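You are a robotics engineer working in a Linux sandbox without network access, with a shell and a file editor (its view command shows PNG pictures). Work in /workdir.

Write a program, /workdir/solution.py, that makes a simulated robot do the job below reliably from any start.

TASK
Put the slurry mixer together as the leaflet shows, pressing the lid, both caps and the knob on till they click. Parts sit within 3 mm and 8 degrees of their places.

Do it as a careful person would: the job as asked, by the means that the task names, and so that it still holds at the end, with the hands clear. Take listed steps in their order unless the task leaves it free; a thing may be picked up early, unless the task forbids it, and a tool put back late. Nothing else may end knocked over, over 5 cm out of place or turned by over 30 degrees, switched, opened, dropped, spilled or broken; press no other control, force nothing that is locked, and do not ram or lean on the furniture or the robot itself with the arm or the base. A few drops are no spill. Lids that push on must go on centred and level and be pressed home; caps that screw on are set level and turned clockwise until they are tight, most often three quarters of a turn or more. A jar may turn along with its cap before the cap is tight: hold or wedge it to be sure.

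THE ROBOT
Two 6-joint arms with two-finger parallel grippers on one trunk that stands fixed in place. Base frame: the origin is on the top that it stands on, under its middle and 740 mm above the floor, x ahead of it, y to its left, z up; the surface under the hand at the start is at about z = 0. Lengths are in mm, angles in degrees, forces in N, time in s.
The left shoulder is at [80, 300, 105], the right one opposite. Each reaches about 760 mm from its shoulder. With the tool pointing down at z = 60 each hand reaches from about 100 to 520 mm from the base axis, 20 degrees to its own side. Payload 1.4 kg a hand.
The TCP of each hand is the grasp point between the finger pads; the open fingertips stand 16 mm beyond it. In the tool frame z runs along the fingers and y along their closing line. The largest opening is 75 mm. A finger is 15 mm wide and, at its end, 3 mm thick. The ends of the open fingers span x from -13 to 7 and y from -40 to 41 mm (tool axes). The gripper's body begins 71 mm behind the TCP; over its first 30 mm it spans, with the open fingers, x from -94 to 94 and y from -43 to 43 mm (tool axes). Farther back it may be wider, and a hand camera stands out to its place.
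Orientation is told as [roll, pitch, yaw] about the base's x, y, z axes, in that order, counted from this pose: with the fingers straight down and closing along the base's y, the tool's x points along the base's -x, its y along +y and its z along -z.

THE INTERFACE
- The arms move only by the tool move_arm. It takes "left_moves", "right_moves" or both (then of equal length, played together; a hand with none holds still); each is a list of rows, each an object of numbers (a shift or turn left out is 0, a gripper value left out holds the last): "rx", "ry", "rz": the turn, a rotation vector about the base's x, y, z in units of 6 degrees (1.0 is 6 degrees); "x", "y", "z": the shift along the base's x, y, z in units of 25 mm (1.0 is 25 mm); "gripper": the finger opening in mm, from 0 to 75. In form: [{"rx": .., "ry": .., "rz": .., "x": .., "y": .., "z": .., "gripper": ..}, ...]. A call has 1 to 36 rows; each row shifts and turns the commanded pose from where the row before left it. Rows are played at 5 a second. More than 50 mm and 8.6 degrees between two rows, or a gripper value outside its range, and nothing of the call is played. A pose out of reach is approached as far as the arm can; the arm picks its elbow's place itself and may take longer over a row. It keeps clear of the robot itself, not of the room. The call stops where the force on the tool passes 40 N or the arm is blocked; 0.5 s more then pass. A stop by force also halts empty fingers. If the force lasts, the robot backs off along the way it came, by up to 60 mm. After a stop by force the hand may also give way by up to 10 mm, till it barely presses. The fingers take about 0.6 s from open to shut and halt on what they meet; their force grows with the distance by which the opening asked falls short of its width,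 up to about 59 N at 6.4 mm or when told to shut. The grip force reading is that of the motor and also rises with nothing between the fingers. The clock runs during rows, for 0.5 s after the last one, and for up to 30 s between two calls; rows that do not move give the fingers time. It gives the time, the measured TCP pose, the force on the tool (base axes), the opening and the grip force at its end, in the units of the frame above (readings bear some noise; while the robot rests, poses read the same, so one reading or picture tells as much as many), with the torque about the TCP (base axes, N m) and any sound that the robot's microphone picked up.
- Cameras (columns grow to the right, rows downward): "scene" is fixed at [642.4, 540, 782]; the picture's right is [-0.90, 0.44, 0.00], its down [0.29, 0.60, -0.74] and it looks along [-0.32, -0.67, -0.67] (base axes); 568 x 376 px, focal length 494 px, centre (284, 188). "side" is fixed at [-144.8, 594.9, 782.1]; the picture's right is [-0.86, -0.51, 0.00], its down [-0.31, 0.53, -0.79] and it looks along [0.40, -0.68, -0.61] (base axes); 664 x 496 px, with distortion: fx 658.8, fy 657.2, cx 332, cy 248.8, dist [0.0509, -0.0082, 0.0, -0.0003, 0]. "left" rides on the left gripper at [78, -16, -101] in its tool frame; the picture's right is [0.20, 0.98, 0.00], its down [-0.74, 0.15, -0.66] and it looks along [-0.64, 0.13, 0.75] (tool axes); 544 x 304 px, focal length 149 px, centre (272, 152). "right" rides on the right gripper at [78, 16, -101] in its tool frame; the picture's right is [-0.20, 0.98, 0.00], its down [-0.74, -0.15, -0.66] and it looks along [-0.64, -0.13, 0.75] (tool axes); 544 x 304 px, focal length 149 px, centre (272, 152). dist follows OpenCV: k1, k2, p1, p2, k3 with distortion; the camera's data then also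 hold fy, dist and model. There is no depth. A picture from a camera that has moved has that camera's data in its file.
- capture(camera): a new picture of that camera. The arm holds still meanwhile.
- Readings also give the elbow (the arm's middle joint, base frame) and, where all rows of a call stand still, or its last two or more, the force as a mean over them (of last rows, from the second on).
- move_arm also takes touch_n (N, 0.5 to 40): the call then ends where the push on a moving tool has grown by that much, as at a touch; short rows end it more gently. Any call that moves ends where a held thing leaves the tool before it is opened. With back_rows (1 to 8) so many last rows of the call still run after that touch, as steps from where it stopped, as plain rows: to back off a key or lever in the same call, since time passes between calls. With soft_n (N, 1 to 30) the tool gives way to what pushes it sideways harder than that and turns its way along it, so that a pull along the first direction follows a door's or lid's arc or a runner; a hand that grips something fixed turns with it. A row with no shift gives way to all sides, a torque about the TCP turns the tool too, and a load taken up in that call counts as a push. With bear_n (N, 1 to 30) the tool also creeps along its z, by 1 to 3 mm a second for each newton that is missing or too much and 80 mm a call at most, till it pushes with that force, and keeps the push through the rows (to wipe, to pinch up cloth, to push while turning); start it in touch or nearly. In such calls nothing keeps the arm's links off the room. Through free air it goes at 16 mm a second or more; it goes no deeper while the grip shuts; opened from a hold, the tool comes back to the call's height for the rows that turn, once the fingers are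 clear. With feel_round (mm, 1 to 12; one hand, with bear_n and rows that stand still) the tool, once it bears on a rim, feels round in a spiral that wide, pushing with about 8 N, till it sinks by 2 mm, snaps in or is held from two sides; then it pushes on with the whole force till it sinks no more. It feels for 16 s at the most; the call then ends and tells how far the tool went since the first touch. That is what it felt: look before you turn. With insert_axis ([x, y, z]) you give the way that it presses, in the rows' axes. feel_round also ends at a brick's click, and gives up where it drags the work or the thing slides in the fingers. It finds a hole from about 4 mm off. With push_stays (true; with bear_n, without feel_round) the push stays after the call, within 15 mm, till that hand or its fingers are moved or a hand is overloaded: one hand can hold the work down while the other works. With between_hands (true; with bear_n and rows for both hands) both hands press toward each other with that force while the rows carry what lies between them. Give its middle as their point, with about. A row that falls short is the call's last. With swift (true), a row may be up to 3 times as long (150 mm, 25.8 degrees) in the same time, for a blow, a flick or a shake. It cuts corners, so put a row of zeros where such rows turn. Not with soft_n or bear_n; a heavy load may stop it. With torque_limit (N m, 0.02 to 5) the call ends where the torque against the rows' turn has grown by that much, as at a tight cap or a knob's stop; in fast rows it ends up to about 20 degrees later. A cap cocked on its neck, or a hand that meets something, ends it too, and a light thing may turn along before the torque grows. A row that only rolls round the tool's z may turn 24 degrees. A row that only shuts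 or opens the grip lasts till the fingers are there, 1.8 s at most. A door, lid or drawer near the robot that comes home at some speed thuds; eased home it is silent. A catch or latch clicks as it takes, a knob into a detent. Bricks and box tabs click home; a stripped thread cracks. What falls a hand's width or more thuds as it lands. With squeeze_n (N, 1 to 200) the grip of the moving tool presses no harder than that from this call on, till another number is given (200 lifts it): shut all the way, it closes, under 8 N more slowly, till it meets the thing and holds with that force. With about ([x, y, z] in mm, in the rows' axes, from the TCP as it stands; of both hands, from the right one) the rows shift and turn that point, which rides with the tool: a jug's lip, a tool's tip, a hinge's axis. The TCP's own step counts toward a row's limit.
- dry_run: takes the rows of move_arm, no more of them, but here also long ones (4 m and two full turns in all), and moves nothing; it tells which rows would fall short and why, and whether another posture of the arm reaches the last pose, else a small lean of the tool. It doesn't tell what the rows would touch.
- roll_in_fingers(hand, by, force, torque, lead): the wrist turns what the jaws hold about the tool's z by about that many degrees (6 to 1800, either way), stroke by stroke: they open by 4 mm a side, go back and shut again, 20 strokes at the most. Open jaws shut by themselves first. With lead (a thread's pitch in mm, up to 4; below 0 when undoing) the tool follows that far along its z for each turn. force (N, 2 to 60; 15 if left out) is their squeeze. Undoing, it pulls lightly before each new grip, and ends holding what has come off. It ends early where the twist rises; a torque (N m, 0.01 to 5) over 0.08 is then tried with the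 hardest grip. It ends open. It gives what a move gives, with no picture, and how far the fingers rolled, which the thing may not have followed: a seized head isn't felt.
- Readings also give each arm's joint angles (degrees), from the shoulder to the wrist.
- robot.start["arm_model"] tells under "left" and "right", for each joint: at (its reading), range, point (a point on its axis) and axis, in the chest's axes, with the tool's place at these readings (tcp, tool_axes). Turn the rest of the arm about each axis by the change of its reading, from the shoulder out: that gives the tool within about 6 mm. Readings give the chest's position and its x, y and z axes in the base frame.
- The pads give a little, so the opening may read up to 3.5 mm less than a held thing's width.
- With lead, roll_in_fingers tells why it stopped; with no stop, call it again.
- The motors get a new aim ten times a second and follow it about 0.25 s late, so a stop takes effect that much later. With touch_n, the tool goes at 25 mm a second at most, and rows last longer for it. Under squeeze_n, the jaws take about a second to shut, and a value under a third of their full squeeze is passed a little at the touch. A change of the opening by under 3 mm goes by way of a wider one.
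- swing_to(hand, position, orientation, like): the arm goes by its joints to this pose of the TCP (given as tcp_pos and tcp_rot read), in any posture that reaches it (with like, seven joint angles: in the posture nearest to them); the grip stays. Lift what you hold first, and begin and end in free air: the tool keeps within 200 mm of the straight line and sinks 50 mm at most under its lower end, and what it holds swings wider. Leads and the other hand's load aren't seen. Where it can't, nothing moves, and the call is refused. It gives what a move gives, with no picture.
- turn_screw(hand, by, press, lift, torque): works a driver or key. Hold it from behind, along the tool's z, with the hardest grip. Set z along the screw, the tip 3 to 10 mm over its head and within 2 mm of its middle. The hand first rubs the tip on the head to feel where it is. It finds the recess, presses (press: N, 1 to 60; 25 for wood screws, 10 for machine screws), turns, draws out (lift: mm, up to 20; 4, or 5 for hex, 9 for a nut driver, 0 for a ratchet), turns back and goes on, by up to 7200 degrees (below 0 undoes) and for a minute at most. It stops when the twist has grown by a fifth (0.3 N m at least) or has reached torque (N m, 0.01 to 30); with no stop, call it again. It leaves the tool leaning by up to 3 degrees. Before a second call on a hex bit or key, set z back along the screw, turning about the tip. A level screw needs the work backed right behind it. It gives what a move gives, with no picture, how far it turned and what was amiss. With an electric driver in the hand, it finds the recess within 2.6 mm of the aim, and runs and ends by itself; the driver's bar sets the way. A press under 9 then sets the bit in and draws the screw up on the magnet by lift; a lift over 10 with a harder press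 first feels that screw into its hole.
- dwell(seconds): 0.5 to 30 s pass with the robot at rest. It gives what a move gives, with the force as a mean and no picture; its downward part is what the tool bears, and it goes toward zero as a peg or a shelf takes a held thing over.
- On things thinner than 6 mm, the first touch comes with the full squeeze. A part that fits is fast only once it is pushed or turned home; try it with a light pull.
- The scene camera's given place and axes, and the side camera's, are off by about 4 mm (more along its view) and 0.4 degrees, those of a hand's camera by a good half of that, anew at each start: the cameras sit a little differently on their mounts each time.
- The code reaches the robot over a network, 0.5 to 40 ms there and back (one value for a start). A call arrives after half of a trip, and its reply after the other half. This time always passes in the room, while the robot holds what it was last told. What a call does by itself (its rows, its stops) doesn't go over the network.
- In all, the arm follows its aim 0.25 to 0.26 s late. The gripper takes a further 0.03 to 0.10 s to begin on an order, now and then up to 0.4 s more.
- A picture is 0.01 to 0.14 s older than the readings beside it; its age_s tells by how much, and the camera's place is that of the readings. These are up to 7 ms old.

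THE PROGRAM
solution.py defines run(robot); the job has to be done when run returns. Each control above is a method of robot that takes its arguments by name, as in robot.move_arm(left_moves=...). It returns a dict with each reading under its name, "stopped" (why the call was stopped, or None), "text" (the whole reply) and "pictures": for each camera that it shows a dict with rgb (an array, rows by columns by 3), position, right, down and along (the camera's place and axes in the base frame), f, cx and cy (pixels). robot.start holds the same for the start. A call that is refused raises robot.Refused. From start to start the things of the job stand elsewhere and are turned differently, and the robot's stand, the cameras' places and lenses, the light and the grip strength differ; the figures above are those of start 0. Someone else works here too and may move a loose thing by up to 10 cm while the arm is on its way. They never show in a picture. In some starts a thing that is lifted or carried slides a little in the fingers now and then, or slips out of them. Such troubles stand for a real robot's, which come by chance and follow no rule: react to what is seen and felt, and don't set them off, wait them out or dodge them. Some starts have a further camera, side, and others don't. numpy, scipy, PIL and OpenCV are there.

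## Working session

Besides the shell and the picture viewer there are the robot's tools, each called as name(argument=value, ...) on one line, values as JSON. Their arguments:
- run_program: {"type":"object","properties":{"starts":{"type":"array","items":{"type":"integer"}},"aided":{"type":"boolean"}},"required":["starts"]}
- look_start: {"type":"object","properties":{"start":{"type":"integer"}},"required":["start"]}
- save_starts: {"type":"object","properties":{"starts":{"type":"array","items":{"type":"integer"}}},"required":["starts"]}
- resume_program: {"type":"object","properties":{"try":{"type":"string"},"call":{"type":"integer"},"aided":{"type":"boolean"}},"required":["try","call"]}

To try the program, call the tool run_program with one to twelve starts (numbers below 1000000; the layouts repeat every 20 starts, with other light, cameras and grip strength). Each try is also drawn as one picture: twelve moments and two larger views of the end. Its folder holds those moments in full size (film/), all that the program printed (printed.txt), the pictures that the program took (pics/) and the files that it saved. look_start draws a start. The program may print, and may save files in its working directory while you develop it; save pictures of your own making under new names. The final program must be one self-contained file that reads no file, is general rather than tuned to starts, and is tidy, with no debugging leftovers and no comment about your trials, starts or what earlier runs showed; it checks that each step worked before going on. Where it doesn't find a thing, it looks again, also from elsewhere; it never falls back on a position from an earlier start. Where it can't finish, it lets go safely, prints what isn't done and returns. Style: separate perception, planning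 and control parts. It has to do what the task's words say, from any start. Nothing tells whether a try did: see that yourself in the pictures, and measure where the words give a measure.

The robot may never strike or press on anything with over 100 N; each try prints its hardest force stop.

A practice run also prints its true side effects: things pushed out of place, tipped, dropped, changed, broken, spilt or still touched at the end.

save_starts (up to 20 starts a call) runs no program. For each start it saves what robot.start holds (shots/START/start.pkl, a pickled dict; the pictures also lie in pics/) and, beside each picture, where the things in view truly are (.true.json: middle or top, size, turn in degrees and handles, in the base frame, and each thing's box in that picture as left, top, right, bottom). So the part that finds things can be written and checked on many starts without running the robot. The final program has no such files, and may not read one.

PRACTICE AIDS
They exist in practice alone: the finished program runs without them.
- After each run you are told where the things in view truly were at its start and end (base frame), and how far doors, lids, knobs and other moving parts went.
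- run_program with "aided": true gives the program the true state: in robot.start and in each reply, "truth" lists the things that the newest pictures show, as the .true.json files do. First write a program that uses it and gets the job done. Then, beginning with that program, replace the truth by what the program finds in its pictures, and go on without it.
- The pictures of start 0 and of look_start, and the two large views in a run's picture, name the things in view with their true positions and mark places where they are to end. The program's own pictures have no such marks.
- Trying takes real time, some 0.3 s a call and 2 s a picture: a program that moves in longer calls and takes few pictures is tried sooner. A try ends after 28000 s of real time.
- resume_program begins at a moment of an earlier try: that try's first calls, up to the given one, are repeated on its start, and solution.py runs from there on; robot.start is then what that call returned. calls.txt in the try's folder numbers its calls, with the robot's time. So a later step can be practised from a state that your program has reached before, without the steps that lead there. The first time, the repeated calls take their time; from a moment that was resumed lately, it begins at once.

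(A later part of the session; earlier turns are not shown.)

```bash
cd /workdir && cat m/h_control.py
```

```text
# ======================================================================
# Control: moving an arm whose joints stick
# ======================================================================

SQUEEZE = 40        # N


class Arm:
    """Drives one arm along paths of joint angles.

    A joint only moves once its command leads it by a band of about a degree. The driver
    keeps track of the command, learns the bands and leads each joint by its own.
    """

    ROWS = 36
    ROW_KEYS = ("x", "y", "z", "rx", "ry", "rz")
    ROW_UNITS = np.array([25, 25, 25, 6, 6, 6.0])
    MIDDLE = np.array([0, -0.15, -0.1, 0, 0, 0])    # the lead at which a joint is pushed neither way
    SHAKE = np.array([1.1, 1, -1, 1, 1, 1])     # shoulder against elbow, so that the hand hardly moves
    STIFFNESS = np.array([80, 80, 80, 10, 10, 10]) * 1000.0     # N mm per radian

    def __init__(self, robot, model):
        self.robot, self.model, self.side = robot, model, model.side
        self.kinematics = model.kinematics
        self.aim = self.kinematics.forward(model.q)
        self.band = np.array([0.5, 1.2, 1.1, 1.15, 1.15, 0.85])
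        self.middle = self.MIDDLE
        self.reply = robot.start
        self.clicks = 0

    @property
    def command(self):
        return self.kinematics.backward(self.aim)

    def _bands(self, q):
        bands = np.zeros(np.shape(q)) + self.band
        bands[..., 1] *= 0.48 + 0.39 * abs(self.kinematics.loads(q)[..., 0])
        return bands

    def _poses(self, commands):
        return self.kinematics.forward(self.kinematics.within(commands, 0.7))

    def _rows(self, commands):
        """Rows that lead through these commands, rounded as the robot does, and the aim after each."""
        aim, rows, aims = self.aim, [], []
        for goal in self._poses(commands):
            pieces = int(max(norm(difference(aim, goal).reshape(2, 3), axis=1) / (45, 8))) + 1
            for left in range(pieces, 0, -1):
                step = difference(aim, goal) / left
                step = np.r_[step[:3].round(1), step[3:].round(2)]
                aim = pose(aim[:3, 3] + step[:3], rot(step[3:]) @ aim[:3, :3])
                rows.append(dict(zip(self.ROW_KEYS, (step / self.ROW_UNITS).tolist())))
                aims.append(aim)
        return rows, aims

    def play(self, commands, opening=None, **options):
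        rows, aims = self._rows(commands)
        if opening is not None:
            rows[0]["gripper"] = float(opening)
        for first in range(0, len(rows), self.ROWS):
            part = rows[first:first + self.ROWS]
            try:
                self.reply = self.robot.move_arm(**{self.side + "_moves": part}, **options)
            except self.robot.Refused as refusal:
                raise Setback(str(refusal)) from refusal
            self.model.read(self.reply)
            self.aim = aims[first + len(part) - 1]
            self.clicks += bool(re.search("heard:.*(snap|click)", self.reply["text"]))
            if self.reply["stopped"] or "out of reach" in self.reply["text"]:
                self.aim = self.kinematics.forward(self.model.q)
                raise Setback(self.reply["stopped"] or f"the {self.side} arm fell short")

    def _learn(self, short):
        """Allow for a lasting miss. Beyond a small bias of the joints, it shows that the aim has slipped."""
        wanted = self.middle + short
        self.middle = wanted.clip(-0.5, 0.5)
        self.aim = self.kinematics.forward(self.command - wanted + self.middle)

    def allows(self, path, stops=()):
        """Whether the robot itself would let the arm take this path, and then settle at these postures."""
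        picks = path[np.linspace(0, len(path) - 1, min(len(path), 26)).round().astype(int)]
        commands = list(picks[1:] + np.sign(np.diff(picks, axis=0)) * self._bands(picks[1:]))
        commands += [q + swing * self.SHAKE * self._bands(q) for q in stops for swing in (-1.6, 1.6)]
        poses = np.r_[[self.aim], self._poses(commands + self.middle)]
        rows = [dict(zip(self.ROW_KEYS, step))
                for step in (difference(poses[:-1], poses[1:]) / self.ROW_UNITS).tolist()]
        try:
            return "fall short" not in self.robot.dry_run(**{self.side + "_moves": rows})["text"]
        except self.robot.Refused:
            return False

    def glide(self, path, pace=22.0, opening=None, free=True):
        """Follow a path from where the arm is, by pace mm a row at most, gently at both ends."""
        path = np.array([self.model.q, *path])
        steps = difference(*(self.kinematics.forward(part) for part in (path[:-1], path[1:])))
        lengths = np.max([norm(steps[:, :3], axis=1), 4 * norm(steps[:, 3:], axis=1),
                          2 * abs(np.diff(path, axis=0)).max(1)], 0)
        way = np.r_[0, np.cumsum(lengths + 1e-9)]
        count = int(way[-1] / pace) + 5
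        speeds = np.min([np.arange(1, count + 1) / 3, np.arange(count, 0, -1) / 5, np.ones(count)], 0)
        marks = np.r_[0, np.cumsum(speeds)] / speeds.sum() * way[-1]
        goals = np.array([np.interp(marks, way, joint) for joint in path.T]).T
        leads = np.clip(np.diff(goals, axis=0) / speeds[:, None] * speeds.sum() / 0.25, -1, 1)
        commands = list(goals[1:] + self.middle + leads * self._bands(goals[1:]))
        self.play(commands + commands[-1:] * 3 + [path[-1] + self.middle], opening)
        short = free * (path[-1] - self.model.q)
        if np.any(abs(short) > 0.5 + self.band):
            _note('RESYNC', self.side, short, self.model.q.round())
            self.middle = self.MIDDLE
            self.aim = self.kinematics.forward(self.model.q + self.middle)
            self.glide(path[-1:], 4, free=False)
        else:
            short = short.clip(-0.8, 0.8) * (abs(path[-1] - path[0]) > 1.5) * (abs(leads[-1]) == 1)
            self._learn(0.2 * short)
            self.band += 0.12 * short * leads[-1]

    def slide(self, frames, pace=6.0, opening=None, free=True):
        """Move the hand in straight lines through these poses."""
        frames = [self.model.frame(), *np.reshape(frames, (-1, 4, 4))]
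        poses = np.concatenate([between(a, b, np.linspace(0, 1, 9)[1:]) for a, b in zip(frames, frames[1:])])
        path = self.model.joints_for(poses)
        if self.kinematics.room(path).min() < -3 or self.kinematics.room(path[-1]) < 0:
            raise Setback("the way is out of the arm's reach")
        self.glide(self.kinematics.within(path, 0.7), pace, opening, free)

    def settle(self, frame, within):
        """Come to rest exactly at a pose close by, by shaking the joints about it less and less."""
        def miss():
            return norm(difference(frame, self.model.frame())[:3] * (1, 1, 0.6))

        q = self.model.joints_for(frame)
        swings = np.linspace(1.6, 0.45, 32) * (-1) ** (np.arange(32) // 2)
        for _ in range(3):
            if within < miss() < 9:
                self.play(q + self.middle + np.outer([0, *swings, 0], self.SHAKE * self._bands(q)))
                self._learn(0.5 * np.clip(q - self.model.q, -1, 1))
                _note('  settle', difference(frame, self.model.frame()))
        return miss() < within + 2

    def push(self, q, point, force, rows=6):
        """Bear on what the hand meets at posture q, with a force at this point."""
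        goal = q + self.middle + np.degrees(self.kinematics.levers(q, point) @ force / self.STIFFNESS)
        self.play([*np.linspace(self.command, goal, rows + 1)[1:], *[goal] * 3])

    def grip(self, opening, force=SQUEEZE):
        self.play([self.command] * 4, opening, squeeze_n=force)
        return self.model.opening
```

```bash
cd /workdir && sed -n 560,1030p solution.py
```

```text
        turn_shows = bool(self.kind.period) or abs(lie[2, 2]) < 0.99
        self.origin, self.parent, self.lie = origin, parent, lie
        self.shift = Unknown(np.multiply(sigma, [1, 1, 1, 1, 1, turn_shows]))
        return self

    def place(self):
        """What it takes to put the thing back where it now is."""
        return self.origin @ twist(self.shift.value), self.shift.sigma, self.parent, self.lie

    def loosen(self, sigma=None):
        """Take the present estimate as the expected pose, from which it may have moved by sigma."""
        sigma = self.shift.sigma if sigma is None else sigma
        return self.put(self.origin @ twist(self.shift.value), sigma, self.parent, self.lie)

    def local(self, shift=None):
        return self.origin @ twist(self.shift.value if shift is None else shift) @ self.lie

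    def frame(self, shift=None):
        return self.parent.frame() @ self.local(shift) if self.parent else self.local(shift)

    def unknowns(self):
        return [self.shift] + (self.parent.unknowns() if self.parent else [])

    def rests_on(self, other):
        return other.shift in self.unknowns()

    def extent(self):
        return apply(self.frame(), self.shape.samples[:, :3])

    @property
    def position(self):
        return self.frame()[:3, 3]


def on_table(shift, turn):
    return [shift, shift, 0, 0, 0, turn]


def sample(image, uv):
    """Bilinear samples of an image at an array of pixel places; zero outside it."""
    if not uv.size:
        return np.zeros(uv.shape[:-1] + image.shape[2:], np.float32)
    flat = np.ascontiguousarray(uv, np.float32).reshape(-1, uv.shape[-2], 2)
    return cv2.remap(image, flat, None, cv2.INTER_LINEAR).reshape(uv.shape[:-1] + image.shape[2:])


def slopes(rgb):
    smooth = cv2.GaussianBlur(rgb, (0, 0), 0.5)
    return cv2.Scharr(smooth, cv2.CV_32F, 1, 0) / 32, cv2.Scharr(smooth, cv2.CV_32F, 0, 1) / 32


def grain_of(slope_x, slope_y, faint):
    """Edge directions as double-angle vectors: of length one on clear edges, zero on plain ground."""
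    mean = np.full((1, 3), 1 / 3)
    xx, yy, xy = (cv2.transform(p, mean) for p in (slope_x ** 2, slope_y ** 2, slope_x * slope_y))
    return np.dstack([xx - yy, 2 * xy]) / (xx + yy + faint ** 2)[..., None]


def doubled(normals):
    x, y = normals[..., 0], normals[..., 1]
    return np.stack([x * x - y * y, 2 * x * y], -1)


class View:
    """One picture of a hand's camera."""

    def __init__(self, arm, picture, other_arm):
        self.arm, self.posture = arm, arm.posture
        self.hands = [(hand_shape(a.opening), a.posture) for a in (arm, other_arm)]
        self.rgb = np.asarray(picture["rgb"]).astype(np.float32)
        self.size = np.array(self.rgb.shape[1::-1])
        self.focal = picture["f"]
        self.centre = np.array([picture["cx"], picture["cy"]]) - 0.5
        self.slope_x, self.slope_y = slopes(self.rgb)
        self.grain = grain_of(self.slope_x, self.slope_y, 5.0)
        self.open = self._beside_hand()
        self.hsv = cv2.cvtColor(self.rgb / self._table_colour(), cv2.COLOR_RGB2HSV)

    def _beside_hand(self):
        mask = np.ones(self.rgb.shape[:2], np.float32)
        for *_, corners in self.hands[0][0].solids:
            uv = self.project(apply(self.posture.frame(), corners)).clip(-9999, 9999)
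            cv2.fillConvexPoly(mask, cv2.convexHull(uv.astype(np.int32)), 0.0)
        return cv2.erode(mask, np.ones((7, 7)), borderValue=0)

    def _table_colour(self):
        spots = np.stack(np.meshgrid(*np.linspace(*WORK_AREA, 60)[8:-8].T, 0), -1).reshape(-1, 3)
        uv = self.project(spots)
        colours = sample(self.rgb, uv[sample(self.open, uv) > 0.99])
        if len(colours) < 50:
            colours = self.rgb[self.open > 0][::50]
        greyest = np.argsort(np.ptp(colours, axis=1) / (colours.max(1) + 1))[:len(colours) * 3 // 4]
        return np.median(colours[greyest], 0).clip(1)

    def frame(self):
        return self.posture.frame() @ self.arm.mount @ twist(self.arm.mount_error.value)

    def unknowns(self):
        return self.posture.unknowns()

    def pixels(self, points):
        """Pixel places of points that are given in the camera's frame."""
        return points[..., :2] / np.maximum(points[..., 2:], 0.01) * self.focal + self.centre

    def project(self, points):
        return self.pixels(apply(inverse(self.frame()), points))

    def on_level(self, uv, z):
        """Where the rays of pixels meet a level plane, and how far off that is along the view."""
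        camera = self.frame()
        rays = np.c_[(uv - self.centre) / self.focal, np.ones(len(uv))] @ camera[:3, :3].T
        depth = (z - camera[2, 3]) / np.minimum(rays[:, 2], -1e-6)
        return camera[:3, 3] + rays * depth[:, None], depth

    def painted(self, paint):
        low, high = zip(*paint)
        return cv2.inRange(self.hsv, np.array(low, float), np.array(high, float)).astype(np.float32) / 255

    def shows(self, points, things=()):
        """Which points are in the picture and not behind a hand or one of these things."""
        camera = self.frame()
        uv = self.pixels(apply(inverse(camera), points))
        shown = np.all((uv > 3) & (uv < self.size - 4), -1)
        for shape, link, margin in [(t.shape, t, -0.35) for t in things] + [(*h, 1.0) for h in self.hands]:
            if shown.any():
                into = inverse(link.frame())
                shown[shown] = ~shape.hides(apply(into, points[shown]), apply(into, camera[:3, 3]), margin)
        return shown

    def outline(self, thing, others=()):
        """A thing's visible edge points, in its own frame, and their normals in the picture."""
        frame = thing.frame()
        seen = inverse(self.frame()) @ frame
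        eye = inverse(seen)[:3, 3]
        points, along, keep = thing.shape.edges_from(eye)
        keep &= abs(np.sum(along * unit(points - eye), 1)) < 0.99
        near = [t for t in others if t is not thing and norm((t.position - frame[:3, 3])[:2]) < 130]
        keep[keep] = self.shows(apply(frame, points[keep]), [thing] + near)
        points, along = points[keep], along[keep]
        step = self.pixels(apply(seen, points + 0.1 * along)) - self.pixels(apply(seen, points))
        return points, unit(step[:, ::-1] * [1, -1])

    def nearest_edges(self, uv, normals, reach):
        """For each point, the likeliest edge along its normal, and how clear that edge is."""
        steps = np.arange(-reach - 0.5, reach + 0.51, 0.5)
        across = normals[:, None]
        at = uv[:, None] + steps[:, None] * across
        slope = sample(self.slope_x, at) * across[..., :1] + sample(self.slope_y, at) * across[..., 1:]
        profile = cv2.GaussianBlur(np.sqrt(np.mean(slope ** 2, -1)), (3, 1), 0.8)
        before, middle, after = profile[:, :-2], profile[:, 1:-1], profile[:, 2:]
        peaks = (middle > before) & (middle >= after)
        merit = peaks * np.sqrt(middle) * np.exp(-0.5 * (steps[1:-1] / (0.7 * reach)) ** 2)
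        best = (np.arange(len(uv)), merit.argmax(1))
        bend = np.minimum(before[best] + after[best] - 2 * middle[best], -1e-6)
        offset = steps[1:-1][best[1]] + 0.25 * np.clip((before[best] - after[best]) / bend, -1, 1)
        strength = middle[best] * peaks[best]
        return uv + offset[:, None] * normals, strength ** 2 / (strength ** 2 + 5.0 ** 2)

    def detail(self, points):
        """Pixels per millimetre at these points."""
        return self.focal / apply(inverse(self.frame()), points)[..., 2].clip(100)


# Points of a thing, and the pixels at which they were seen. Only the distance along the normal counts.
Sighting = namedtuple("Sighting", "view thing points pixels normals weights")


def sensitivity(link, free):
    """How a thing or a camera moves (shift and turn about the base's origin) per sigma of each unknown."""
    back, own, columns = inverse(link.frame()), link.unknowns(), []
    for unknown in free:
        for k, sigma in enumerate(unknown.sigma):
            moved = np.eye(4)
            if unknown in own:
                unknown.value[k] += 1e-3 * sigma
                moved = link.frame() @ back
                unknown.value[k] -= 1e-3 * sigma
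            columns.append([*moved[:3, 3], moved[2, 1], moved[0, 2], moved[1, 0]])
    return np.array(columns).T / 1e-3


def solve(sightings, free, tolerance):
    """Robust least squares: set the free unknowns so that the sightings agree."""
    links = {link for s in sightings for link in (s.view, s.thing)}
    moves = {link: sensitivity(link, free) for link in links}
    for _ in range(4):
        frames = {link: link.frame() for link in links}
        pull = -np.concatenate([u.value / u.sigma for u in free])
        stiffness = np.eye(len(pull))
        for s in sightings:
            points = apply(frames[s.thing], s.points)
            seen = apply(inverse(frames[s.view]), points)
            miss = np.sum((s.pixels - s.view.pixels(seen)) * s.normals, 1)
            rows = np.c_[s.normals, -np.sum(s.normals * seen[:, :2], 1) / seen[:, 2]]
            rows = rows * s.view.focal / seen[:, 2:] @ frames[s.view][:3, :3].T
            rows = np.c_[rows, np.cross(points, rows)]
            weighted = rows.T * s.weights / (1 + (miss / tolerance) ** 2) ** 2
            relative = moves[s.thing] - moves[s.view]
            stiffness += relative.T @ (weighted @ rows) @ relative
            pull += relative.T @ (weighted @ miss)
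        step = np.linalg.solve(stiffness, pull)
        for unknown, part in zip(free, np.split(step, np.cumsum([len(u.sigma) for u in free]))):
            unknown.value += part * unknown.sigma


def adjust(views, things, free, others=(), reaches=(2.5, 2.0, 1.5)):
    """Draw the outlines of things onto the edges in the pictures."""
    for reach in reaches:
        sightings = []
        for view, thing in itertools.product(views, things):
            points, normals = view.outline(thing, {*things, *others})
            if len(points) >= 5:
                placed = apply(thing.frame(), points)
                pixels, clear = view.nearest_edges(view.project(placed), normals, reach)
                weights = 4 * clear * view.detail(placed).clip(max=1) ** 2
                sightings.append(Sighting(view, thing, points, pixels, normals, weights))
        solve(sightings, free, reach / 2.5)


def edge_match(views, thing, outlines, shifts):
    """How well a thing's outlines lie on edges, for a stack of shifts: from 0 (chance) to 1."""
    frames, total, count = thing.frame(shifts), 0.0, 3.0
    for view, (points, normals) in zip(views, outlines):
        if len(points):
            weights = view.detail(apply(frames[0], points)) ** 2
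            grain = sample(view.grain, view.pixels(apply(inverse(view.frame()) @ frames, points)))
            total = total + grain.reshape(len(frames), -1) @ (doubled(normals) * weights[:, None]).ravel()
            count += weights.sum()
    return np.zeros(len(frames)) + total / count


def paint_match(views, thing, shifts, others=()):
    """The share of a thing's core that shows its paint, for a stack of shifts."""
    cores, total, count = apply(thing.frame(shifts), thing.kind.core), 0.03, 0.05
    for view in views:
        weights = view.shows(cores[0], [t for t in others if t is not thing]) * view.detail(cores[0]) ** 2
        if weights.any():
            total = total + sample(view.painted(thing.kind.paint), view.project(cores)) @ weights
            count += weights.sum()
    return np.zeros(len(cores)) + total / count


def presence(views, thing, others):
    """How well a thing's outlines lie on edges where it is now thought to be."""
    return edge_match(views, thing, [view.outline(thing, others) for view in views], thing.shift.value[None])[0]


def likeness(views, thing, others=(), shifts=None):
    """How much the pictures look as if the thing were there."""
    stack = thing.shift.value[None] if shifts is None else shifts
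    edges = edge_match(views, thing, [view.outline(thing, others) for view in views], stack)
    scores = edges * (0.25 + 0.75 * np.minimum(paint_match(views, thing, stack, others) / 0.7, 1))
    return scores[0] if shifts is None else scores


def close_in(unknown, rate, count):
    """Try values all over an unknown's range, closing in on that which is rated best."""
    random = np.random.default_rng(0)
    best = np.array([unknown.value, np.zeros(6)])
    for spread in (1.0, 0.5, 0.25, 0.1):
        tries = best[random.integers(len(best), size=count)]
        tries = np.r_[best, tries + random.normal(size=(count, 6)) * unknown.sigma * spread]
        scores = rate(tries) - 0.004 * np.sum((tries / unknown.sigma) ** 2, 1)
        best = tries[np.argsort(-scores)[:8]]
        unknown.value = best[0].copy()


def search(views, thing, others=(), count=400):
    close_in(thing.shift, lambda shifts: likeness(views, thing, others, shifts), count)


def realign(views, things, unknown, others):
    """Search for the value of an unknown that moves many outlines at once."""
    outlines = [(view, thing, *view.outline(thing, others)) for view in views for thing in things]

    def pixels():
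        return np.concatenate([view.project(apply(thing.frame(), points)) for view, thing, points, _ in outlines])

    before, uv, moves = unknown.value, pixels(), []
    for nudge in 0.01 * np.eye(6):
        unknown.value = before + nudge
        moves.append((pixels() - uv) / 0.01)
    weights = np.concatenate([v.detail(apply(t.frame(), points)) ** 2 for v, t, points, _ in outlines])
    grains = doubled(np.concatenate([normals for *_, normals in outlines])) * weights[:, None] / (weights.sum() + 3)
    seen_in = np.repeat([views.index(view) for view, *_ in outlines], [len(points) for _, _, points, _ in outlines])

    def rate(values):
        at = uv + np.tensordot(values - before, moves, 1)
        return sum(np.tensordot(sample(view.grain, at[:, seen_in == k]), grains[seen_in == k], 2)
                   for k, view in enumerate(views))

    unknown.value = before
    close_in(unknown, rate, 300)


def fit(views, thing, others=(), count=400):
    """Find a thing near where it is expected, and tell how well it then matches."""
    search(views, thing, others, count)
    adjust(views, [thing], [thing.shift], others, (2.0, 1.5))
    return likeness(views, thing, others)


# ======================================================================
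# Perception: finding things on the table
# ======================================================================

def patches(view, kind):
    """Pixel and rough place of each patch of colour that could be this part."""
    _, _, boxes, middles = cv2.connectedComponentsWithStats(view.painted(kind.paint).astype(np.uint8))
    places, depths = view.on_level(middles, kind.core[0, 2])
    width = 2 * kind.shape.tubes[0][3]
    for (x, y, w, h, area), uv, place, depth in list(zip(boxes, middles, places, depths))[1:]:
        whole = view.open[y:y + h, x:x + w].min() > 0
        size = np.sqrt(area * depth / norm(place - view.frame()[:3, 3])) * depth / view.focal / width
        inside = np.all((place[:2] > WORK_AREA[0]) & (place[:2] < WORK_AREA[1]))
        if whole and inside and 0.55 < size < 1.1 + kind.height / 80:
            yield uv, place


def calibrate_roughly(views):
    """Take the largest errors out of the arm models, with the brightly coloured parts as marks."""
    marks, candidates = [], {}
    for kind in (LID, KNOB, SPOUT_CAP, SPACER):
        found = [(view, uv, place) for view in views for uv, place in patches(view, kind)]
        if len(found) >= 3:
            places = np.array([place for *_, place in found])
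            closeness = np.exp(-(cdist(places, places) / 30) ** 2)
            crowd = [sum(other is view and norm(p - place) < 100 for other, _, p in found)
                     for view, _, place in found]
            middle = places[np.argmax(closeness @ (1 / np.array(crowd) ** 2))]
            marks.append(Thing(kind).put(pose(middle), [30, 30, 1, 0, 0, 0]))
            candidates[marks[-1]] = found
    free = [mark.shift for mark in marks] + [e for arm in {v.arm: 0 for v in views} for e in arm.errors]
    for tolerance in (20, 10, 5, 3, 2):
        sightings = []
        for mark, view in itertools.product(marks, views):
            pixels = [uv for seen_in, uv, _ in candidates[mark] if seen_in is view]
            if pixels:
                uv = min(pixels, key=lambda p: norm(p - view.project(mark.position)))
                weight = 0.3 if mark.kind is LID else 1.0
                sightings.append(Sighting(view, mark, np.zeros((2, 3)), uv, np.eye(2), weight))
        solve(sightings, free, tolerance)


class Sweep:
    """Many pictures laid onto planes. Edges that truly lie in a plane add up there."""

    CELL = 1.5
    RIM = 110       # cells of padding, enough for the longest part

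    def __init__(self, views, area=WORK_AREA):
        self.views, self.corner = views, area[0]
        xs, ys = (np.arange(low, high, self.CELL) for low, high in area.T)
        self.grid = np.stack(np.meshgrid(xs, ys, 0.0), -1)[:, :, 0].astype(np.float32)
        self.layers = {}

    def laid_on(self, plane):
        total, count = 0.0, 0.03
        for view in self.views:
            seen = cv2.transform(self.grid, (inverse(view.frame()) @ plane)[:3])
            uv = view.pixels(seen).astype(np.float32)
            weight = sample(view.open, uv) * (view.focal / seen[..., 2].clip(150)) ** 2
            total = total + grain_of(*slopes(sample(view.rgb, uv)), 4.0) * weight[..., None]
            count = count + weight[..., None]
        return (total / count).astype(np.float32)

    def layer(self, z):
        if z not in self.layers:
            rim = (self.RIM, self.RIM)
            self.layers[z] = np.pad(self.laid_on(pose(z * UP)), (rim, rim, (0, 0)))
        return self.layers[z]

    def match(self, shape, frame):
        """For every cell, how well the level edges of a shape match when it is moved there."""
        eye = apply(inverse(frame), 1e4 * UP)
        points, along, keep = shape.edges_from(eye)
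        points, along = apply(frame, points), along @ frame[:3, :3].T
        keep = np.flatnonzero(keep & (abs(along[:, 2]) < 0.5))
        rows, columns = self.grid.shape[:2]
        total = np.zeros((rows, columns), np.float32)
        for point, direction in zip(points[keep], -doubled(unit(along[keep, :2]))):
            x, y = np.round(point[:2] / self.CELL).astype(int) + self.RIM
            layer = self.layer(1 + 2.25 * round((point[2] - 1) / 2.25))
            total += cv2.transform(layer[y:y + rows, x:x + columns], direction[None])
        return total / len(keep)

    def guesses(self, kind, lie):
        """Where a part that lies this way may be, the likeliest place first."""
        period = kind.period if abs(lie[2, 2]) > 0.99 else 360
        yaws = np.arange(0, max(period, 1), 6.0)
        scores = np.array([self.match(kind.shape, upright((0, 0, 0), yaw) @ lie) for yaw in yaws])
        best = scores.max(0)
        peaks = np.argwhere(best >= cv2.dilate(best, np.ones((7, 7))))
        for row, column in peaks[np.argsort(-best[tuple(peaks.T)])]:
            origin = upright(self.grid[row, column], yaws[scores[:, row, column].argmax()])
            yield Thing(kind).put(origin, on_table(1.5, 5), lie=lie)

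    def find(self, kind, others, lie=np.eye(4)):
        """The likeness of the best match for a part where none of the others is, and that match."""
        guesses = (g for g in self.guesses(kind, lie) if not any(overlap(g, other) for other in others))
        guesses = sorted(itertools.islice(guesses, 30), key=lambda g: -likeness(best_views(self.views, g, 4), g))
        results = [(fit(best_views(self.views, g, 6), g, others, 100), g) for g in guesses[:3]]
        return max(results, key=lambda result: result[0], default=(0.0, None))

    def find_fallen(self, part, others):
        """The same for a part that may have tumbled, and rolled some way from where it was."""
        def rate(rival):
            score = fit(best_views(self.views, rival, 10), rival, others, 200)
            on_its_side = rival.lie[0, 2]       # it then hides some of its outline in its own shadow
            return score + 0.08 * on_its_side - min(norm(rival.position - part.position) / 2500, 0.12)

        kind, rivals = part.kind, []
        lies = [np.eye(4)] + [kind.shape.grounded(tipped(kind, lean)) for lean in TUMBLES[kind]]
        for found in [part] + [self.find(kind, others, lie)[1] for lie in lies]:
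            if found and all(norm(found.origin[:3, 3] - rival.origin[:3, 3]) > 4 for rival in rivals):
                rivals += [Thing(kind).put(found.origin @ turned(yaw), on_table(3, 20), lie=lie)
                           for lie, yaw in itertools.product(lies, range(0, 360, 60))]
        score, best = max(zip(map(rate, rivals), rivals), key=lambda result: result[0])
        if not kind.period:
            top, bottom = (unevenness(self.views, best, z, others) for z in (kind.height - 1, 0.8))
            best.lie = best.lie @ tipped(kind, 180 * (top > bottom))
        return score, best


def tipped(kind, lean):
    """A part's pose when it is tipped about its middle."""
    return twist((0, 0, kind.height / 2, 0, lean, 0)) @ pose(-kind.height / 2 * UP)


def unevenness(views, thing, z, others):
    """How much the brightness varies over an end of a part: little on a plain end, much on one with a hole."""
    face = apply(thing.frame(), np.concatenate([ring(radius, z) for radius in (2, 5, 7.3)]))
    total, count = 0.1 * 300, 300.0        # an end that is not seen counts as halfway between
    for view in views:
        if view.shows(face, [thing, *others]).all():
            uv = view.project(face)
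            shades, weight = sample(view.hsv, uv)[:, 2], min(cv2.contourArea(uv[-8:].astype(np.float32)), 60) ** 2
            total, count = total + weight * shades.std() / (shades.mean() + 0.15), count + weight
    return total / count


def leaflet_foot(views, nearest, y):
    """How far ahead the leaning leaflet stands at this y, if that shows, or else the nearest it can be."""
    sweep = Sweep(views, np.array([(20, y - 110), (170, y + 110)]))
    xs = nearest + np.arange(0, 44, 2)
    scores = [np.mean(sweep.laid_on(pose((x, 0, 0), LEAFLET_LEAN)) ** 2) for x in xs]
    return xs[np.argmax(scores)] if max(scores) > 1.5 * min(scores) else nearest


def enough(kind):
    """The least likeness that counts as a find: less for see-through things, more for a plain wooden disc."""
    return {JUG: 0.3, BEATER: 0.32, STAND: 0.5}.get(kind, 0.36)


def overlap(thing, other):
    core = apply(inverse(other.frame()) @ thing.frame(), thing.kind.core)
    return other.shape.distance(core).min() < 0


def best_views(views, thing, count):
    core = apply(thing.frame(), thing.kind.core)
    return sorted(views, key=lambda v: -sample(v.open, v.project(core)) @ v.detail(core))[:count]


# ======================================================================
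# Perception: keeping track of the scene
# ======================================================================

THERE = 0.27                                    # the least edge match of a thing that is where expected,
FAINT = 0.18                                    # and of one that is clear, tumbled or behind the jug
LOOSE = on_table(2, 4)                          # how well the pose of a part on the table is known,
```

```bash
cd /workdir && sed -n 1030,1502p solution.py
```

```text
LOOSE = on_table(2, 4)                          # how well the pose of a part on the table is known,
IN_HAND = [1.2, 1.2, 1.2, 1.5, 1.5, 3.0]        # that of a held part,
JUG_PLAY = on_table(1.5, 2)                     # and that of the jug


class Scene:
    """What is known of the arms and the things, kept up to date with the hands' cameras."""

    def __init__(self, robot):
        self.robot = robot
        self.left, self.right = (ArmModel(robot.start, side) for side in ("left", "right"))
        self.things = []
        self.homes = []         # places on the table where parts have stood
        self.fence = 0.0        # the leaflet stands beyond the farthest part

    def other(self, arm):
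        return self.left if arm is self.right else self.right

    def the(self, kind):
        return next(thing for thing in self.things if thing.kind is kind)

    def mixer(self):
        """The jug and all that has been put on it."""
        return [thing for thing in self.things if thing.rests_on(self.the(JUG))]

    def held(self):
        return next((thing for thing in self.things if thing.parent is self.right), None)

    def yard(self):
        """Border lines of the area in which nothing stands but the mixer's parts."""
        return ConvexHull(np.array([*self.homes, self.right.kinematics.foot])[:, :2]).equations

    def picture(self, arm):
        picture = self.robot.capture(camera=arm.side)["pictures"][arm.side]
        arm.read_picture(picture)
        return View(arm, picture, self.other(arm))

    def look(self, *arms):
        """Take pictures, and find from them where the hands truly are among the things that stand about."""
        views = [self.picture(arm) for arm in arms]
        standing = [thing for thing in self.things if thing is not self.held()]
        for view in views:
            realign([view], standing, view.arm.drift, self.things)
            adjust([view], standing, [view.arm.drift], self.things, (2, 1.5))
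        return views

    def calibrate(self, views):
        """Estimate the arms' errors and the poses of all things together."""
        free = self.left.errors + self.right.errors + [view.posture.play for view in views]
        adjust(views, self.things, free + [thing.shift for thing in self.things], reaches=(4, 3, 2, 1.5))

    def take_stock(self, views):
        """Find all parts in pictures from all round, and return the kinds that are missing."""
        self.things = []
        calibrate_roughly(views)
        missing = [LID, KNOB, SPOUT_CAP, SPACER, BEATER, BEATER]
        for faint in ([], [STAND, JUG, SHAFT_CAP, BUSH, CRANK], []):
            sweep, missing = Sweep(views), missing + faint
            for kind in list(missing):
                score, thing = sweep.find(kind, self.things)
                if score > enough(kind):
                    self.things.append(thing.loosen(on_table(5, 10)))
                    missing.remove(kind)
            self.calibrate(views)
            for thing in self.things:
                self.find_turn(views, thing)
        if not missing:
            for thing in self.things:
                self.note_home(thing.loosen(JUG_PLAY if thing.kind is JUG else LOOSE))
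            shaft = Thing(SHAFT).put(pose(STAND.height * UP), [0.3, 0.3, 0, 1, 1, 3], self.the(STAND))
            self.things.append(shaft)
            self.find_turn(views, shaft)
            self.fence = max(self.fence, leaflet_foot(views, self.fence, self.the(JUG).position[1]) - 5)
        return missing

    def note_home(self, thing):
        self.homes.append(thing.position * (1, 1, 0))
        self.fence = max(self.fence, thing.extent()[:, 0].max() + 12)

    def update(self, views, sought):
        """Find anew the sought part and whatever else has been moved, and return what is still missing."""
        loose = [thing for thing in self.things if not thing.parent]
        gone = [thing for thing in loose if thing is sought or not self.confirm(best_views(views, thing, 6), thing)]
        sweep = Sweep(views)
        for thing in list(gone):
            others = [t for t in self.things if not any(t.rests_on(lost) for lost in gone)]
            score, found = sweep.find_fallen(thing, others) if thing.fallen else sweep.find(thing.kind, others)
            if score > enough(thing.kind) - 0.07 * thing.fallen:
                self.note_home(thing.put(*found.loosen(thing.shift.sigma).place()))
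                gone.remove(thing)
                thing.fallen = lean_of(thing.frame()) > 45
                if not thing.fallen:
                    self.find_turn(views, thing)
            elif thing is sought:
                thing.fallen = thing.kind in TUMBLES
        shaft = self.the(SHAFT)
        if shaft.parent is self.the(STAND):
            self.find_turn(views, shaft)
            gone += [] if self.confirm(best_views(views, shaft, 6), shaft) else [shaft]
        return gone

    def find_turn(self, views, thing):
        """Try a thing at all turns about its axis."""
        if thing.kind.period:
            views, origin, sigma = best_views(views, thing, 9), thing.local(), thing.shift.sigma
            turns = origin @ turned(np.arange(0, thing.kind.period, 5.0))
            best = max(turns, key=lambda turn: likeness(views, thing.put(turn, sigma, thing.parent)))
            adjust(views, [thing.put(best, sigma, thing.parent)], [thing.shift], self.things)

    def hidden(self, view, thing):
        """Whether a picture cannot show a thing well, since it is behind another or behind the jug's wall."""
        core, others = apply(thing.frame(), thing.kind.core), [t for t in self.things if t is not thing]
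        sight = apply(inverse(self.the(JUG).frame()), np.linspace(view.frame()[:3, 3], core.mean(0), 200))
        return view.shows(core, others).mean() < 0.3 or JUG.shape.distance(sight).min() < 4

    def confirm(self, views, thing):
        """Fit a thing anew about where it was. If it is not there, leave it as it was and say so."""
        before = thing.loosen().shift
        for scale in (1, 3):
            thing.loosen(scale * np.maximum(before.sigma, LOOSE))
            fit(views, thing, self.things)
            if presence(views, thing, self.things) > (FAINT if thing.fallen else THERE):
                thing.loosen(before.sigma)
                return True
            thing.shift = before
        return False

    def hold(self, part, local, sigma=IN_HAND):
        """Take a part to be in the right hand. Sigma counts from its waist, with y from finger to finger."""
        pad, beside = apply(inverse(local), [PAD, PAD + (0, 1, 0)])
        pivot = upright((*part.kind.waist.at, pad[2]), bearing(beside - pad) - 90)
        return part.put(local @ pivot, sigma, self.right, inverse(pivot))

    def refit_hold(self, views):
        """Fit the held part, allowing that it has slid along its axis or swung between the fingers."""
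        part = self.held()
        was, waist = part.local(), part.kind.waist
        stayed = fit(views, self.hold(part, was), self.things), part.local()
        slack = [2, 0, 0.4 * (waist.high - waist.low), 0, 3 if part.kind is SHAFT else 8, 5 * (part.kind is CRANK)]
        search(views, self.hold(part, was, slack), self.things, 3000)
        score = fit(views, self.hold(part, part.local()), self.things)
        if score < stayed[0] + (0.05 if len(views) > 1 or part.kind is SHAFT else 0.2):
            self.hold(part, stayed[1] if len(views) > 1 or part.kind.period else was)
        return max(score, stayed[0])

    def watch(self, views):
        """Fit the poses of the mixer and of the held part."""
        things = self.mixer() + [thing for thing in self.things if thing is self.held()]
        jug, shaft = self.the(JUG), self.the(SHAFT)
        if self.jug_match(views) < THERE + 0.08:
            realign(views, self.mixer(), jug.loosen(on_table(6, 8)).shift, self.things)
            jug.loosen(JUG_PLAY)
        elif np.any(abs(jug.shift.value) > 1.5 * jug.shift.sigma):
            jug.loosen()
        if shaft.rests_on(jug):
            shaft.origin, shaft.shift.value[5] = shaft.origin @ turned(shaft.shift.value[5]), 0.0
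            realign(views, [thing for thing in things if thing.rests_on(shaft)], shaft.shift, self.things)
        if self.held():
            search(views, self.held().loosen(), self.things, 200)
        adjust(views, self.things, [view.arm.drift for view in views] + [thing.shift for thing in things])
        if self.jug_match(views) < (THERE if len(views) > 1 else FAINT):
            raise Lost("the jug is not where it was")

    def jug_match(self, views):
        return max(presence(views, thing, self.things) for thing in self.mixer() if thing.kind in (JUG, LID))

    def sits(self, views, part, slack):
        """Whether a part of the mixer is seen on its seat or at most slack above it."""
        scores = likeness(views, part, self.things, part.shift.value + np.outer(range(60), np.eye(6)[2]))
        return scores.argmax() <= slack and scores.max() > (0.75 if part.kind is BEATER else 1.2) * FAINT


# ======================================================================
# Planning: free space and paths
# ======================================================================

MAST = Shape().bulk(50, 0, 85).bulk(16, 0, 2000)        # the camera post on the base's origin
CLUTTER = 50.0                                          # how high other things beside the parts may be


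def gap_to_bar(points, start, end):
    bar = (end - start)[..., None, :]
    points = points - start[..., None, :]
    share = (np.sum(points * bar, -1) / np.sum(bar * bar, -1)).clip(0, 1)
    return norm(points - share[..., None] * bar, axis=-1)


def arm_balls(arm, q, tool_balls):
    """Centres and radii of balls that fill the hand (these first) and the arm, for a stack of postures."""
    links = arm.links(q)
    _, shoulder, elbow, fore, wrist, _ = arm.kinematics.points
    centres = np.concatenate([apply(arm.pose_at(q), tool_balls[:, :3]),
                              apply(links[:, 3], [wrist + (58, 0, 0)]),
                              apply(links[:, 2], np.linspace(fore, elbow + (50, 0, 60), 5)),
                              apply(links[:, 1], np.linspace(elbow, shoulder, 6))], 1)
    return centres, np.r_[tool_balls[:, 3], [42.0] * 12]


class Space:
    """The room that an arm has, with the things and the other arm where they now are."""

    def __init__(self, scene, arm, openings=(), ignore=(), other_at=None):
        self.arm, self.fence, self.yard = arm, scene.fence, scene.yard()
        other = scene.other(arm)
        self.hand = np.unique(np.concatenate([hand_balls(opening, arm.mount[:3, 3])
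                                              for opening in openings or [arm.opening]]), axis=0)
        self.berth = 20.0 if other_at is None else 40.0
        things = [t for t in scene.things if t not in ignore]
        self.obstacles = [(t.shape, inverse(t.frame())) for t in things if t.parent is not arm]
        loads = [np.pad(apply(t.local(), t.shape.samples[::3, :3]), ((0, 0), (0, 1)))
                 for t in things if t.parent is arm]
        self.balls = np.concatenate([self.hand, *loads])
        other_at = other.q[None] if other_at is None else other_at
        centres, radii = arm_balls(other, other_at, hand_balls(other.opening, other.mount[:3, 3]))
        self.other = centres.reshape(-1, 3), np.tile(radii, len(other_at))

    def _from_own_arm(self, centres):
        """A lenient measure, since the robot's dry run has the last word on this."""
        hand, foot = centres[:, :len(self.hand)], self.arm.kinematics.foot
        gaps = np.minimum(gap_to_bar(hand, centres[:, -1], centres[:, -6]) - 42,
                          gap_to_bar(hand, foot, foot + 110 * UP) - 48)
        return (gaps - self.hand[:, 3] + 8 * (self.hand[:, 0] > 20)).min(1) / 2

    def _from_robot(self, centres, radii):
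        gaps = (MAST.distance(centres) - radii).min(1) - 4
        for k in np.flatnonzero(cdist(centres[:, 0], self.other[0]).min(1) < 330):
            apart = cdist(centres[k], self.other[0]) - radii[:, None] - self.other[1]
            gaps[k] = min(gaps[k], apart.min() - self.berth)
        return gaps

    def _from_things(self, centres, radii):
        z = centres[..., 2]
        outside = (centres[..., :2] @ self.yard[:, :2].T + self.yard[:, 2]).max(-1)
        gaps = [(centres - (self.fence, 0, 0)) @ LEAFLET_LEAN[:, 2], np.where(radii > 5, z, 2 * z + 25),
                np.maximum(z - CLUTTER, 65 - outside)]
        gaps += [shape.distance(apply(into, centres)) for shape, into in self.obstacles]
        return (np.min(gaps, 0) - radii).min(1)

    def clearance(self, q):
        """Distance to the nearest thing, for a stack of postures; -99 where the arm cannot go at all."""
        result = np.full(len(q), -99.0)
        able = self.arm.kinematics.room(q) > 2.5
        if able.any():
            centres, radii = arm_balls(self.arm, q[able], self.balls)
            gaps = np.minimum(self._from_things(centres[:, :-6], radii[:-6]), self._from_own_arm(centres))
            result[able] = np.where(self._from_robot(centres, radii) > 0, gaps, -99)
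        return result

    def slack(self, path, margin):
        """By how much a path keeps more than the margin, which shrinks toward ends that are near things."""
        gaps = self.clearance(path)
        tips = self.arm.pose_at(path)[:, :3, 3]
        needs = [max(gaps[end], 0) - 2 + 0.15 * norm(tips - tips[end], axis=1) for end in (0, -1)]
        leaving = np.minimum.accumulate(gaps < 0) & (norm(tips - tips[0], axis=1) < 25)
        return np.min(gaps - np.minimum(np.min(needs, 0), margin), where=~leaving, initial=99)

    def paths(self, goal):
        """Free paths from where the arm is, the shortest first."""
        if self.clearance(goal[None])[0] < -2:
            return
        random, start = np.random.default_rng(0), self.arm.q
        lift = np.array([0, -0.25, -1, 0, 0, 0])
        routes = [[start, goal]]
        for a, b in itertools.product((0, 8, 16, 28, 42, 60), repeat=2):
            routes.append([start, start + a * lift, goal + b * lift, goal])
        for _ in range(120):
            vias = [end + random.uniform(0, 60) * lift + random.normal(size=6) * (8, 10, 6, 12, 12, 25)
                    for end in (start, goal)]
            routes.append([start, *self.arm.kinematics.within(vias, 4), goal])
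        routes.sort(key=lambda route: norm(np.diff(route, axis=0), axis=1).sum())
        for margin, route in itertools.product((28, 14), routes):
            legs = [np.linspace(a, b, int(norm((b - a) * (1, 1, 1, 0.7, 0.6, 0.4)) / 2) + 2)
                    for a, b in zip(route, route[1:])]
            path = np.concatenate(legs)
            if self.slack(np.r_[path[::5], path[-1:]], margin) > 0 and self.slack(path, margin) > 0:
                yield path


# ======================================================================
# Planning: seats, grasps and viewpoints
# ======================================================================

SPREAD = 16.0                           # how much wider than a part the fingers open to take it
HOVER = 50.0                            # how far above a grasp the hand comes in
LOWEST_GRIP = 95.0                      # how low the fingertips go into the jug beside the shaft
AT_EASE = 25.0                          # the rating of a hand pose with room all round
YAWS = np.arange(0, 360, 7.5)

# hold: the hand's pose in the part's frame. place: the part's pose where it is taken, its seat if final.
Move = namedtuple("Move", "score hold place final")


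def seat_of(scene, step):
    """Where a part is to end, turned as the leaflet shows it."""
    host, yaw = scene.the(step.host).frame(), yaw_of(scene.the(JUG).frame())
    if step.host is SHAFT:
        yaw += wrap(yaw_of(host) - yaw, 90)
    return upright(apply(host, step.seat), yaw)


def heights_of(scene, step):
    """How far above its seat a part is let go, and how far above it it has to come in."""
    seat, gate = seat_of(scene, step)[2, 3], step.gates[0]
    lowest = max(LOWEST_GRIP - step.kind.waist.low - 2.5 - seat, 0)
    highest = max(scene.the(gate.host).position[2] + gate.touch, JUG.height - SHAFT_FOOT) + 28 - seat
    return lowest, highest


def aim_at(scene, part, gate, height):
    """The hand's pose that has the held part on a gate's axis at this height."""
    host = scene.the(gate.host).frame()
    if part.kind is LID:
        host = pose(apply(host, height * UP) - height * UP, scene.the(JUG).frame()[:3, :3])
    turn = yaw_of(inverse(host) @ part.frame())
    if part.kind.period:
        turn -= wrap(turn, 360 if part.kind is LID else 90)
    return host @ upright((*gate.at, height), turn) @ inverse(part.local())


def offset_from(scene, part, gate):
    """Where the held part's leading end is, from the gate's mouth."""
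    end = SHAFT_FOOT * (part.kind is SHAFT)
    seen = inverse(scene.the(gate.host).frame()) @ part.frame()
    return apply(seen, end * UP) - (*gate.at, gate.touch + end)


def crank_amiss(scene):
    """The turn that brings the crank over the jug's handle, with some regard to the beaters and their play."""
    crank = yaw_of(scene.the(CRANK).frame())
    lag = np.mean([wrap(yaw_of(thing.frame()) - crank, 90) for thing in scene.things if thing.kind is BEATER])
    return wrap(yaw_of(scene.the(JUG).frame()) - crank) - np.clip(lag / 4, -1.5, 1.5)


def hover(arm, frames, lift):
    """Hand poses lifted straight up, but curving outward where the arm's own shoulder is in the way."""
    out = (frames[..., :3, 3] - arm.kinematics.foot) * (1, 1, 0)
    cramped = np.clip((150 - norm(out, axis=-1, keepdims=True)) / 60, 0, 1)
    lift = np.asarray(lift, float)[..., None]
    return shifted(frames, lift * UP + unit(out) * cramped * lift ** 2 / HOVER)


def grasps_of(kind, lens):
    """Hand poses in a part's frame, and how good each is in itself."""
    yaws, tilts = (a.ravel() for a in np.meshgrid(YAWS, np.arange(-35, 56, 5)))
    frames = hand_pose((*kind.waist.at, 0), yaws, tilts) @ pose(-PAD)
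    tips = apply(frames, [(FINGER[0, 1], 0, 16), (FINGER[0, 2], 0, 16)])[..., 2].min(1)
    frames = raised(frames, kind.waist.low + 2.5 - tips)
    keep = {SHAFT: yaws % 90 == 0, BEATER: abs(yaws % 90 - 45) <= 15}.get(kind, True)
    for spread in (6, SPREAD):
        balls = hand_balls(kind.waist.width + spread, lens)
        keep = keep & ((kind.shape.distance(apply(frames, balls[:, :3])) - balls[:, 3]).min(1) > 0)
    return frames[keep], -0.15 * abs(tilts[keep] - 25)


def ease(space, frames, lifts, least=1.0):
    """How comfortably the hand can stand at each of these poses and at some heights above them."""
    stack, arm, scores = frames.reshape(-1, 4, 4), space.arm, []
    _, distinct, index = np.unique(stack.round(2) + 0.0, axis=0, return_index=True, return_inverse=True)
    for lift in lifts:
        q = arm.joints_for(hover(arm, stack[distinct], lift))
        gap, room = space.clearance(q), np.minimum(arm.kinematics.room(q), (q[:, 2] - Kinematics.STRETCHED) / 2)
        strain = abs(q[:, 4:] - (90, 0)) @ (0.06, 0.02)
        strain += (12 - gap).clip(0) ** 2 / 4 + 15 * (1 - np.sqrt(room.clip(0, 14) / 14))
        scores.append(np.where((gap > least) & (room > least + 1.5), AT_EASE - strain, -np.inf))
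    return np.min(scores, 0)[index].reshape(frames.shape[:-2])


def free_spots(scene, part):
    """Handy places on the table where the part can be put down, the best first."""
    spots = np.array([(a + b) / 2 for a, b in itertools.combinations_with_replacement(scene.homes, 2)])
    gaps = np.min([t.shape.distance(apply(inverse(t.frame()), spots + 15 * UP))
                   for t in scene.things if t is not part], 0)
    gaps = gaps - norm(part.shape.samples[:, :2] - part.kind.waist.at, axis=1).max()
    merit = gaps.clip(max=35) - 0.15 * abs(norm(spots - scene.right.kinematics.foot, axis=1) - 280)
    return [spots[k] for k in np.argsort(-merit) if gaps[k] > 8]


def hemmed_in(scene, part):
    """Whether the hand has much less room to take a part once the shaft stands in the jug."""
    space = Space(scene, scene.right, [part.kind.waist.width + SPREAD], [part])
    frames = part.frame() @ grasps_of(part.kind, scene.right.mount[:3, 3])[0]
    now = ease(space, frames, (0, HOVER / 2, HOVER)).max()
    space.obstacles.append((SHAFT.shape, inverse(seat_of(scene, STEPS[0]))))
    return ease(space, frames, (0, HOVER / 2, HOVER)).max() < now - 3


def moves_for(scene, part, step, detour=16):
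    """Ways to hold a part and take it on, the best first.

    It goes to its seat where one hold suits both places. Otherwise it is first put down
    on a free spot, turned the right way, to be taken anew from there; that costs `detour`.
    """
    arm, seat = scene.right, seat_of(scene, step)
    space = Space(scene, arm, [part.kind.waist.width + spread for spread in (-2, SPREAD)], [part])
    lowest, highest = heights_of(scene, step)
    seats = seat @ turned(YAWS[YAWS % (part.kind.period or 7.5) == 0])
    grasps, merit = grasps_of(part.kind, arm.mount[:3, 3])
    seating = ease(space, seats @ grasps[:, None], (lowest + 8, highest))
    onward = merit + seating.max(1)
    if part.parent is arm:
        holds, taking = inverse(part.local())[None], np.zeros(1)
        seating = ease(space, seats @ holds[:, None], (lowest + 8, highest - 20), -1)
    else:
        holds, taking = grasps, merit + ease(space, part.frame() @ grasps, (0, HOVER / 2, HOVER))
    options = [(seats, seating, True)]
    for spot in free_spots(scene, part)[:2] if part.kind is not SHAFT else ():
        places = upright(spot, YAWS) @ inverse(pose((*part.kind.waist.at, 0)))
        taking_again = ease(space, places @ grasps[:, None], (0, HOVER))
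        putting = taking_again if holds is grasps else ease(space, places @ holds[:, None], (0, HOVER))
        options.append((places, putting + (taking_again + onward[:, None]).max(0) - 2 * AT_EASE - detour, False))
    moves = []
    for places, scores, final in options:
        moves += [Move(score, hold, places[k], final)
                  for score, hold, k in zip(taking + scores.max(1), holds, scores.argmax(1)) if score > -99]
    return sorted(moves, key=lambda move: -move.score)


def turns_for(scene, part, random):
    """Ways to take a tumbled part and put it down more upright, or else where that is easier to do."""
    def hands(at, yaws):
        return hand_pose(at, yaws[:, None], np.array([-30, -12, 5, 25, 45])) @ pose(-PAD)

    arm, frame, waist = scene.right, part.frame(), part.kind.waist
    space = Space(scene, arm, [waist.width + spread for spread in (-2, SPREAD)], [part])
    middle = np.maximum(apply(frame, max((waist.low + waist.high) / 2, 10) * UP), (-np.inf, -np.inf, 11.5))
    takes = hands(middle, YAWS if lean_of(frame) > 150 else bearing(frame[:3, 2]) + np.arange(0, 360, 90))
    sites = np.concatenate([hands(arm.kinematics.foot + reach * heading(way) + middle * UP, way + YAWS[:21:2] - 75)
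                            for reach in range(200, 350, 20) for way in range(-30, 100, 10)])
    cramped = -(arm.joints_for(sites)[..., 1] + 20).clip(max=0)
    comfort = ease(space, sites, (0, HOVER)) - cramped + random.normal(size=cramped.shape)
    moves = []
    for take, taking in zip(takes, ease(space, takes, (0, HOVER / 2, HOVER))):
        for before, after in ((0, -1), (-1, 0), (1, 1), (2, 2), (3, 3)):
            hold = inverse(frame) @ take[before]
            ahead, _, up = (hands(UP, np.zeros(1))[0, after] @ inverse(hold))[:3, 2]
            next_take = after if up > 0.7 else 0 if ahead > 0 else -1
            best = np.argmax(comfort[:, after] + comfort[:, next_take].clip(-10))
            place, by_its_ends = part.shape.grounded(sites[best, after] @ inverse(hold)), abs(hold[2, 1])
            score = taking[before] + comfort[best, after] + lean_of(frame) - lean_of(place) - 20 * by_its_ends
            moves.append(Move(score, hold, place, False))
    return [move for move in moves if move.score > -20]


def viewpoints(space, points, across, screens, random):
    """Postures from which the hand's camera sees these points well, the best first.

    The view is wanted across the given bearing, and past the screens: shapes with their poses.
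    """
    arm, count = space.arm, 18000
    toward, dip, far = random.uniform((0, 15, 150), (360, 45, 340), (count, 3)).T
    eyes = points.mean(0) + far[:, None] * (np.outer(heading(dip)[:, 1], UP) - heading(toward) * heading(dip)[:, :1])
    frames = hand_pose(eyes, toward + random.uniform(-65, 65, count), random.uniform(-5, 45, count))
    frames = frames @ pose(-arm.mount[:3, 3])
    seen = apply(inverse(frames @ arm.mount), points)
    right, down = np.moveaxis(seen[..., :2] / seen[..., 2:].clip(1), -1, 0)
    shown = np.all((abs(right) < 1.45) & (abs(down) < 0.85) & (down < 0.9 * abs(right) - 0.4), 1)
    q = arm.joints_for(frames)
    cost = far / 170 + 0.002 * abs(q - arm.q).max(1) + 0.01 * abs(abs(wrap(toward - across, 180)) - 75)
    picks = np.flatnonzero(shown & (arm.kinematics.room(q) > 6) & (frames[:, 2, 3] > 85))
    batches = np.array_split(picks[np.argsort(cost[picks])], 12)
    free = (k for batch in batches for k in batch[space.clearance(q[batch]) > 25])
    picks = np.fromiter(itertools.islice(free, 40), int)
    for k, (shape, frame) in itertools.product(picks, screens):
        into = inverse(frame)
        cost[k] += shape.hides(apply(into, points + 12 * unit(eyes[k] - points)), apply(into, eyes[k]), 4).mean()
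    return q[picks[np.argsort(cost[picks])]]


# ======================================================================
# Control: moving an arm whose joints stick
# ======================================================================

SQUEEZE = 40        # N
```

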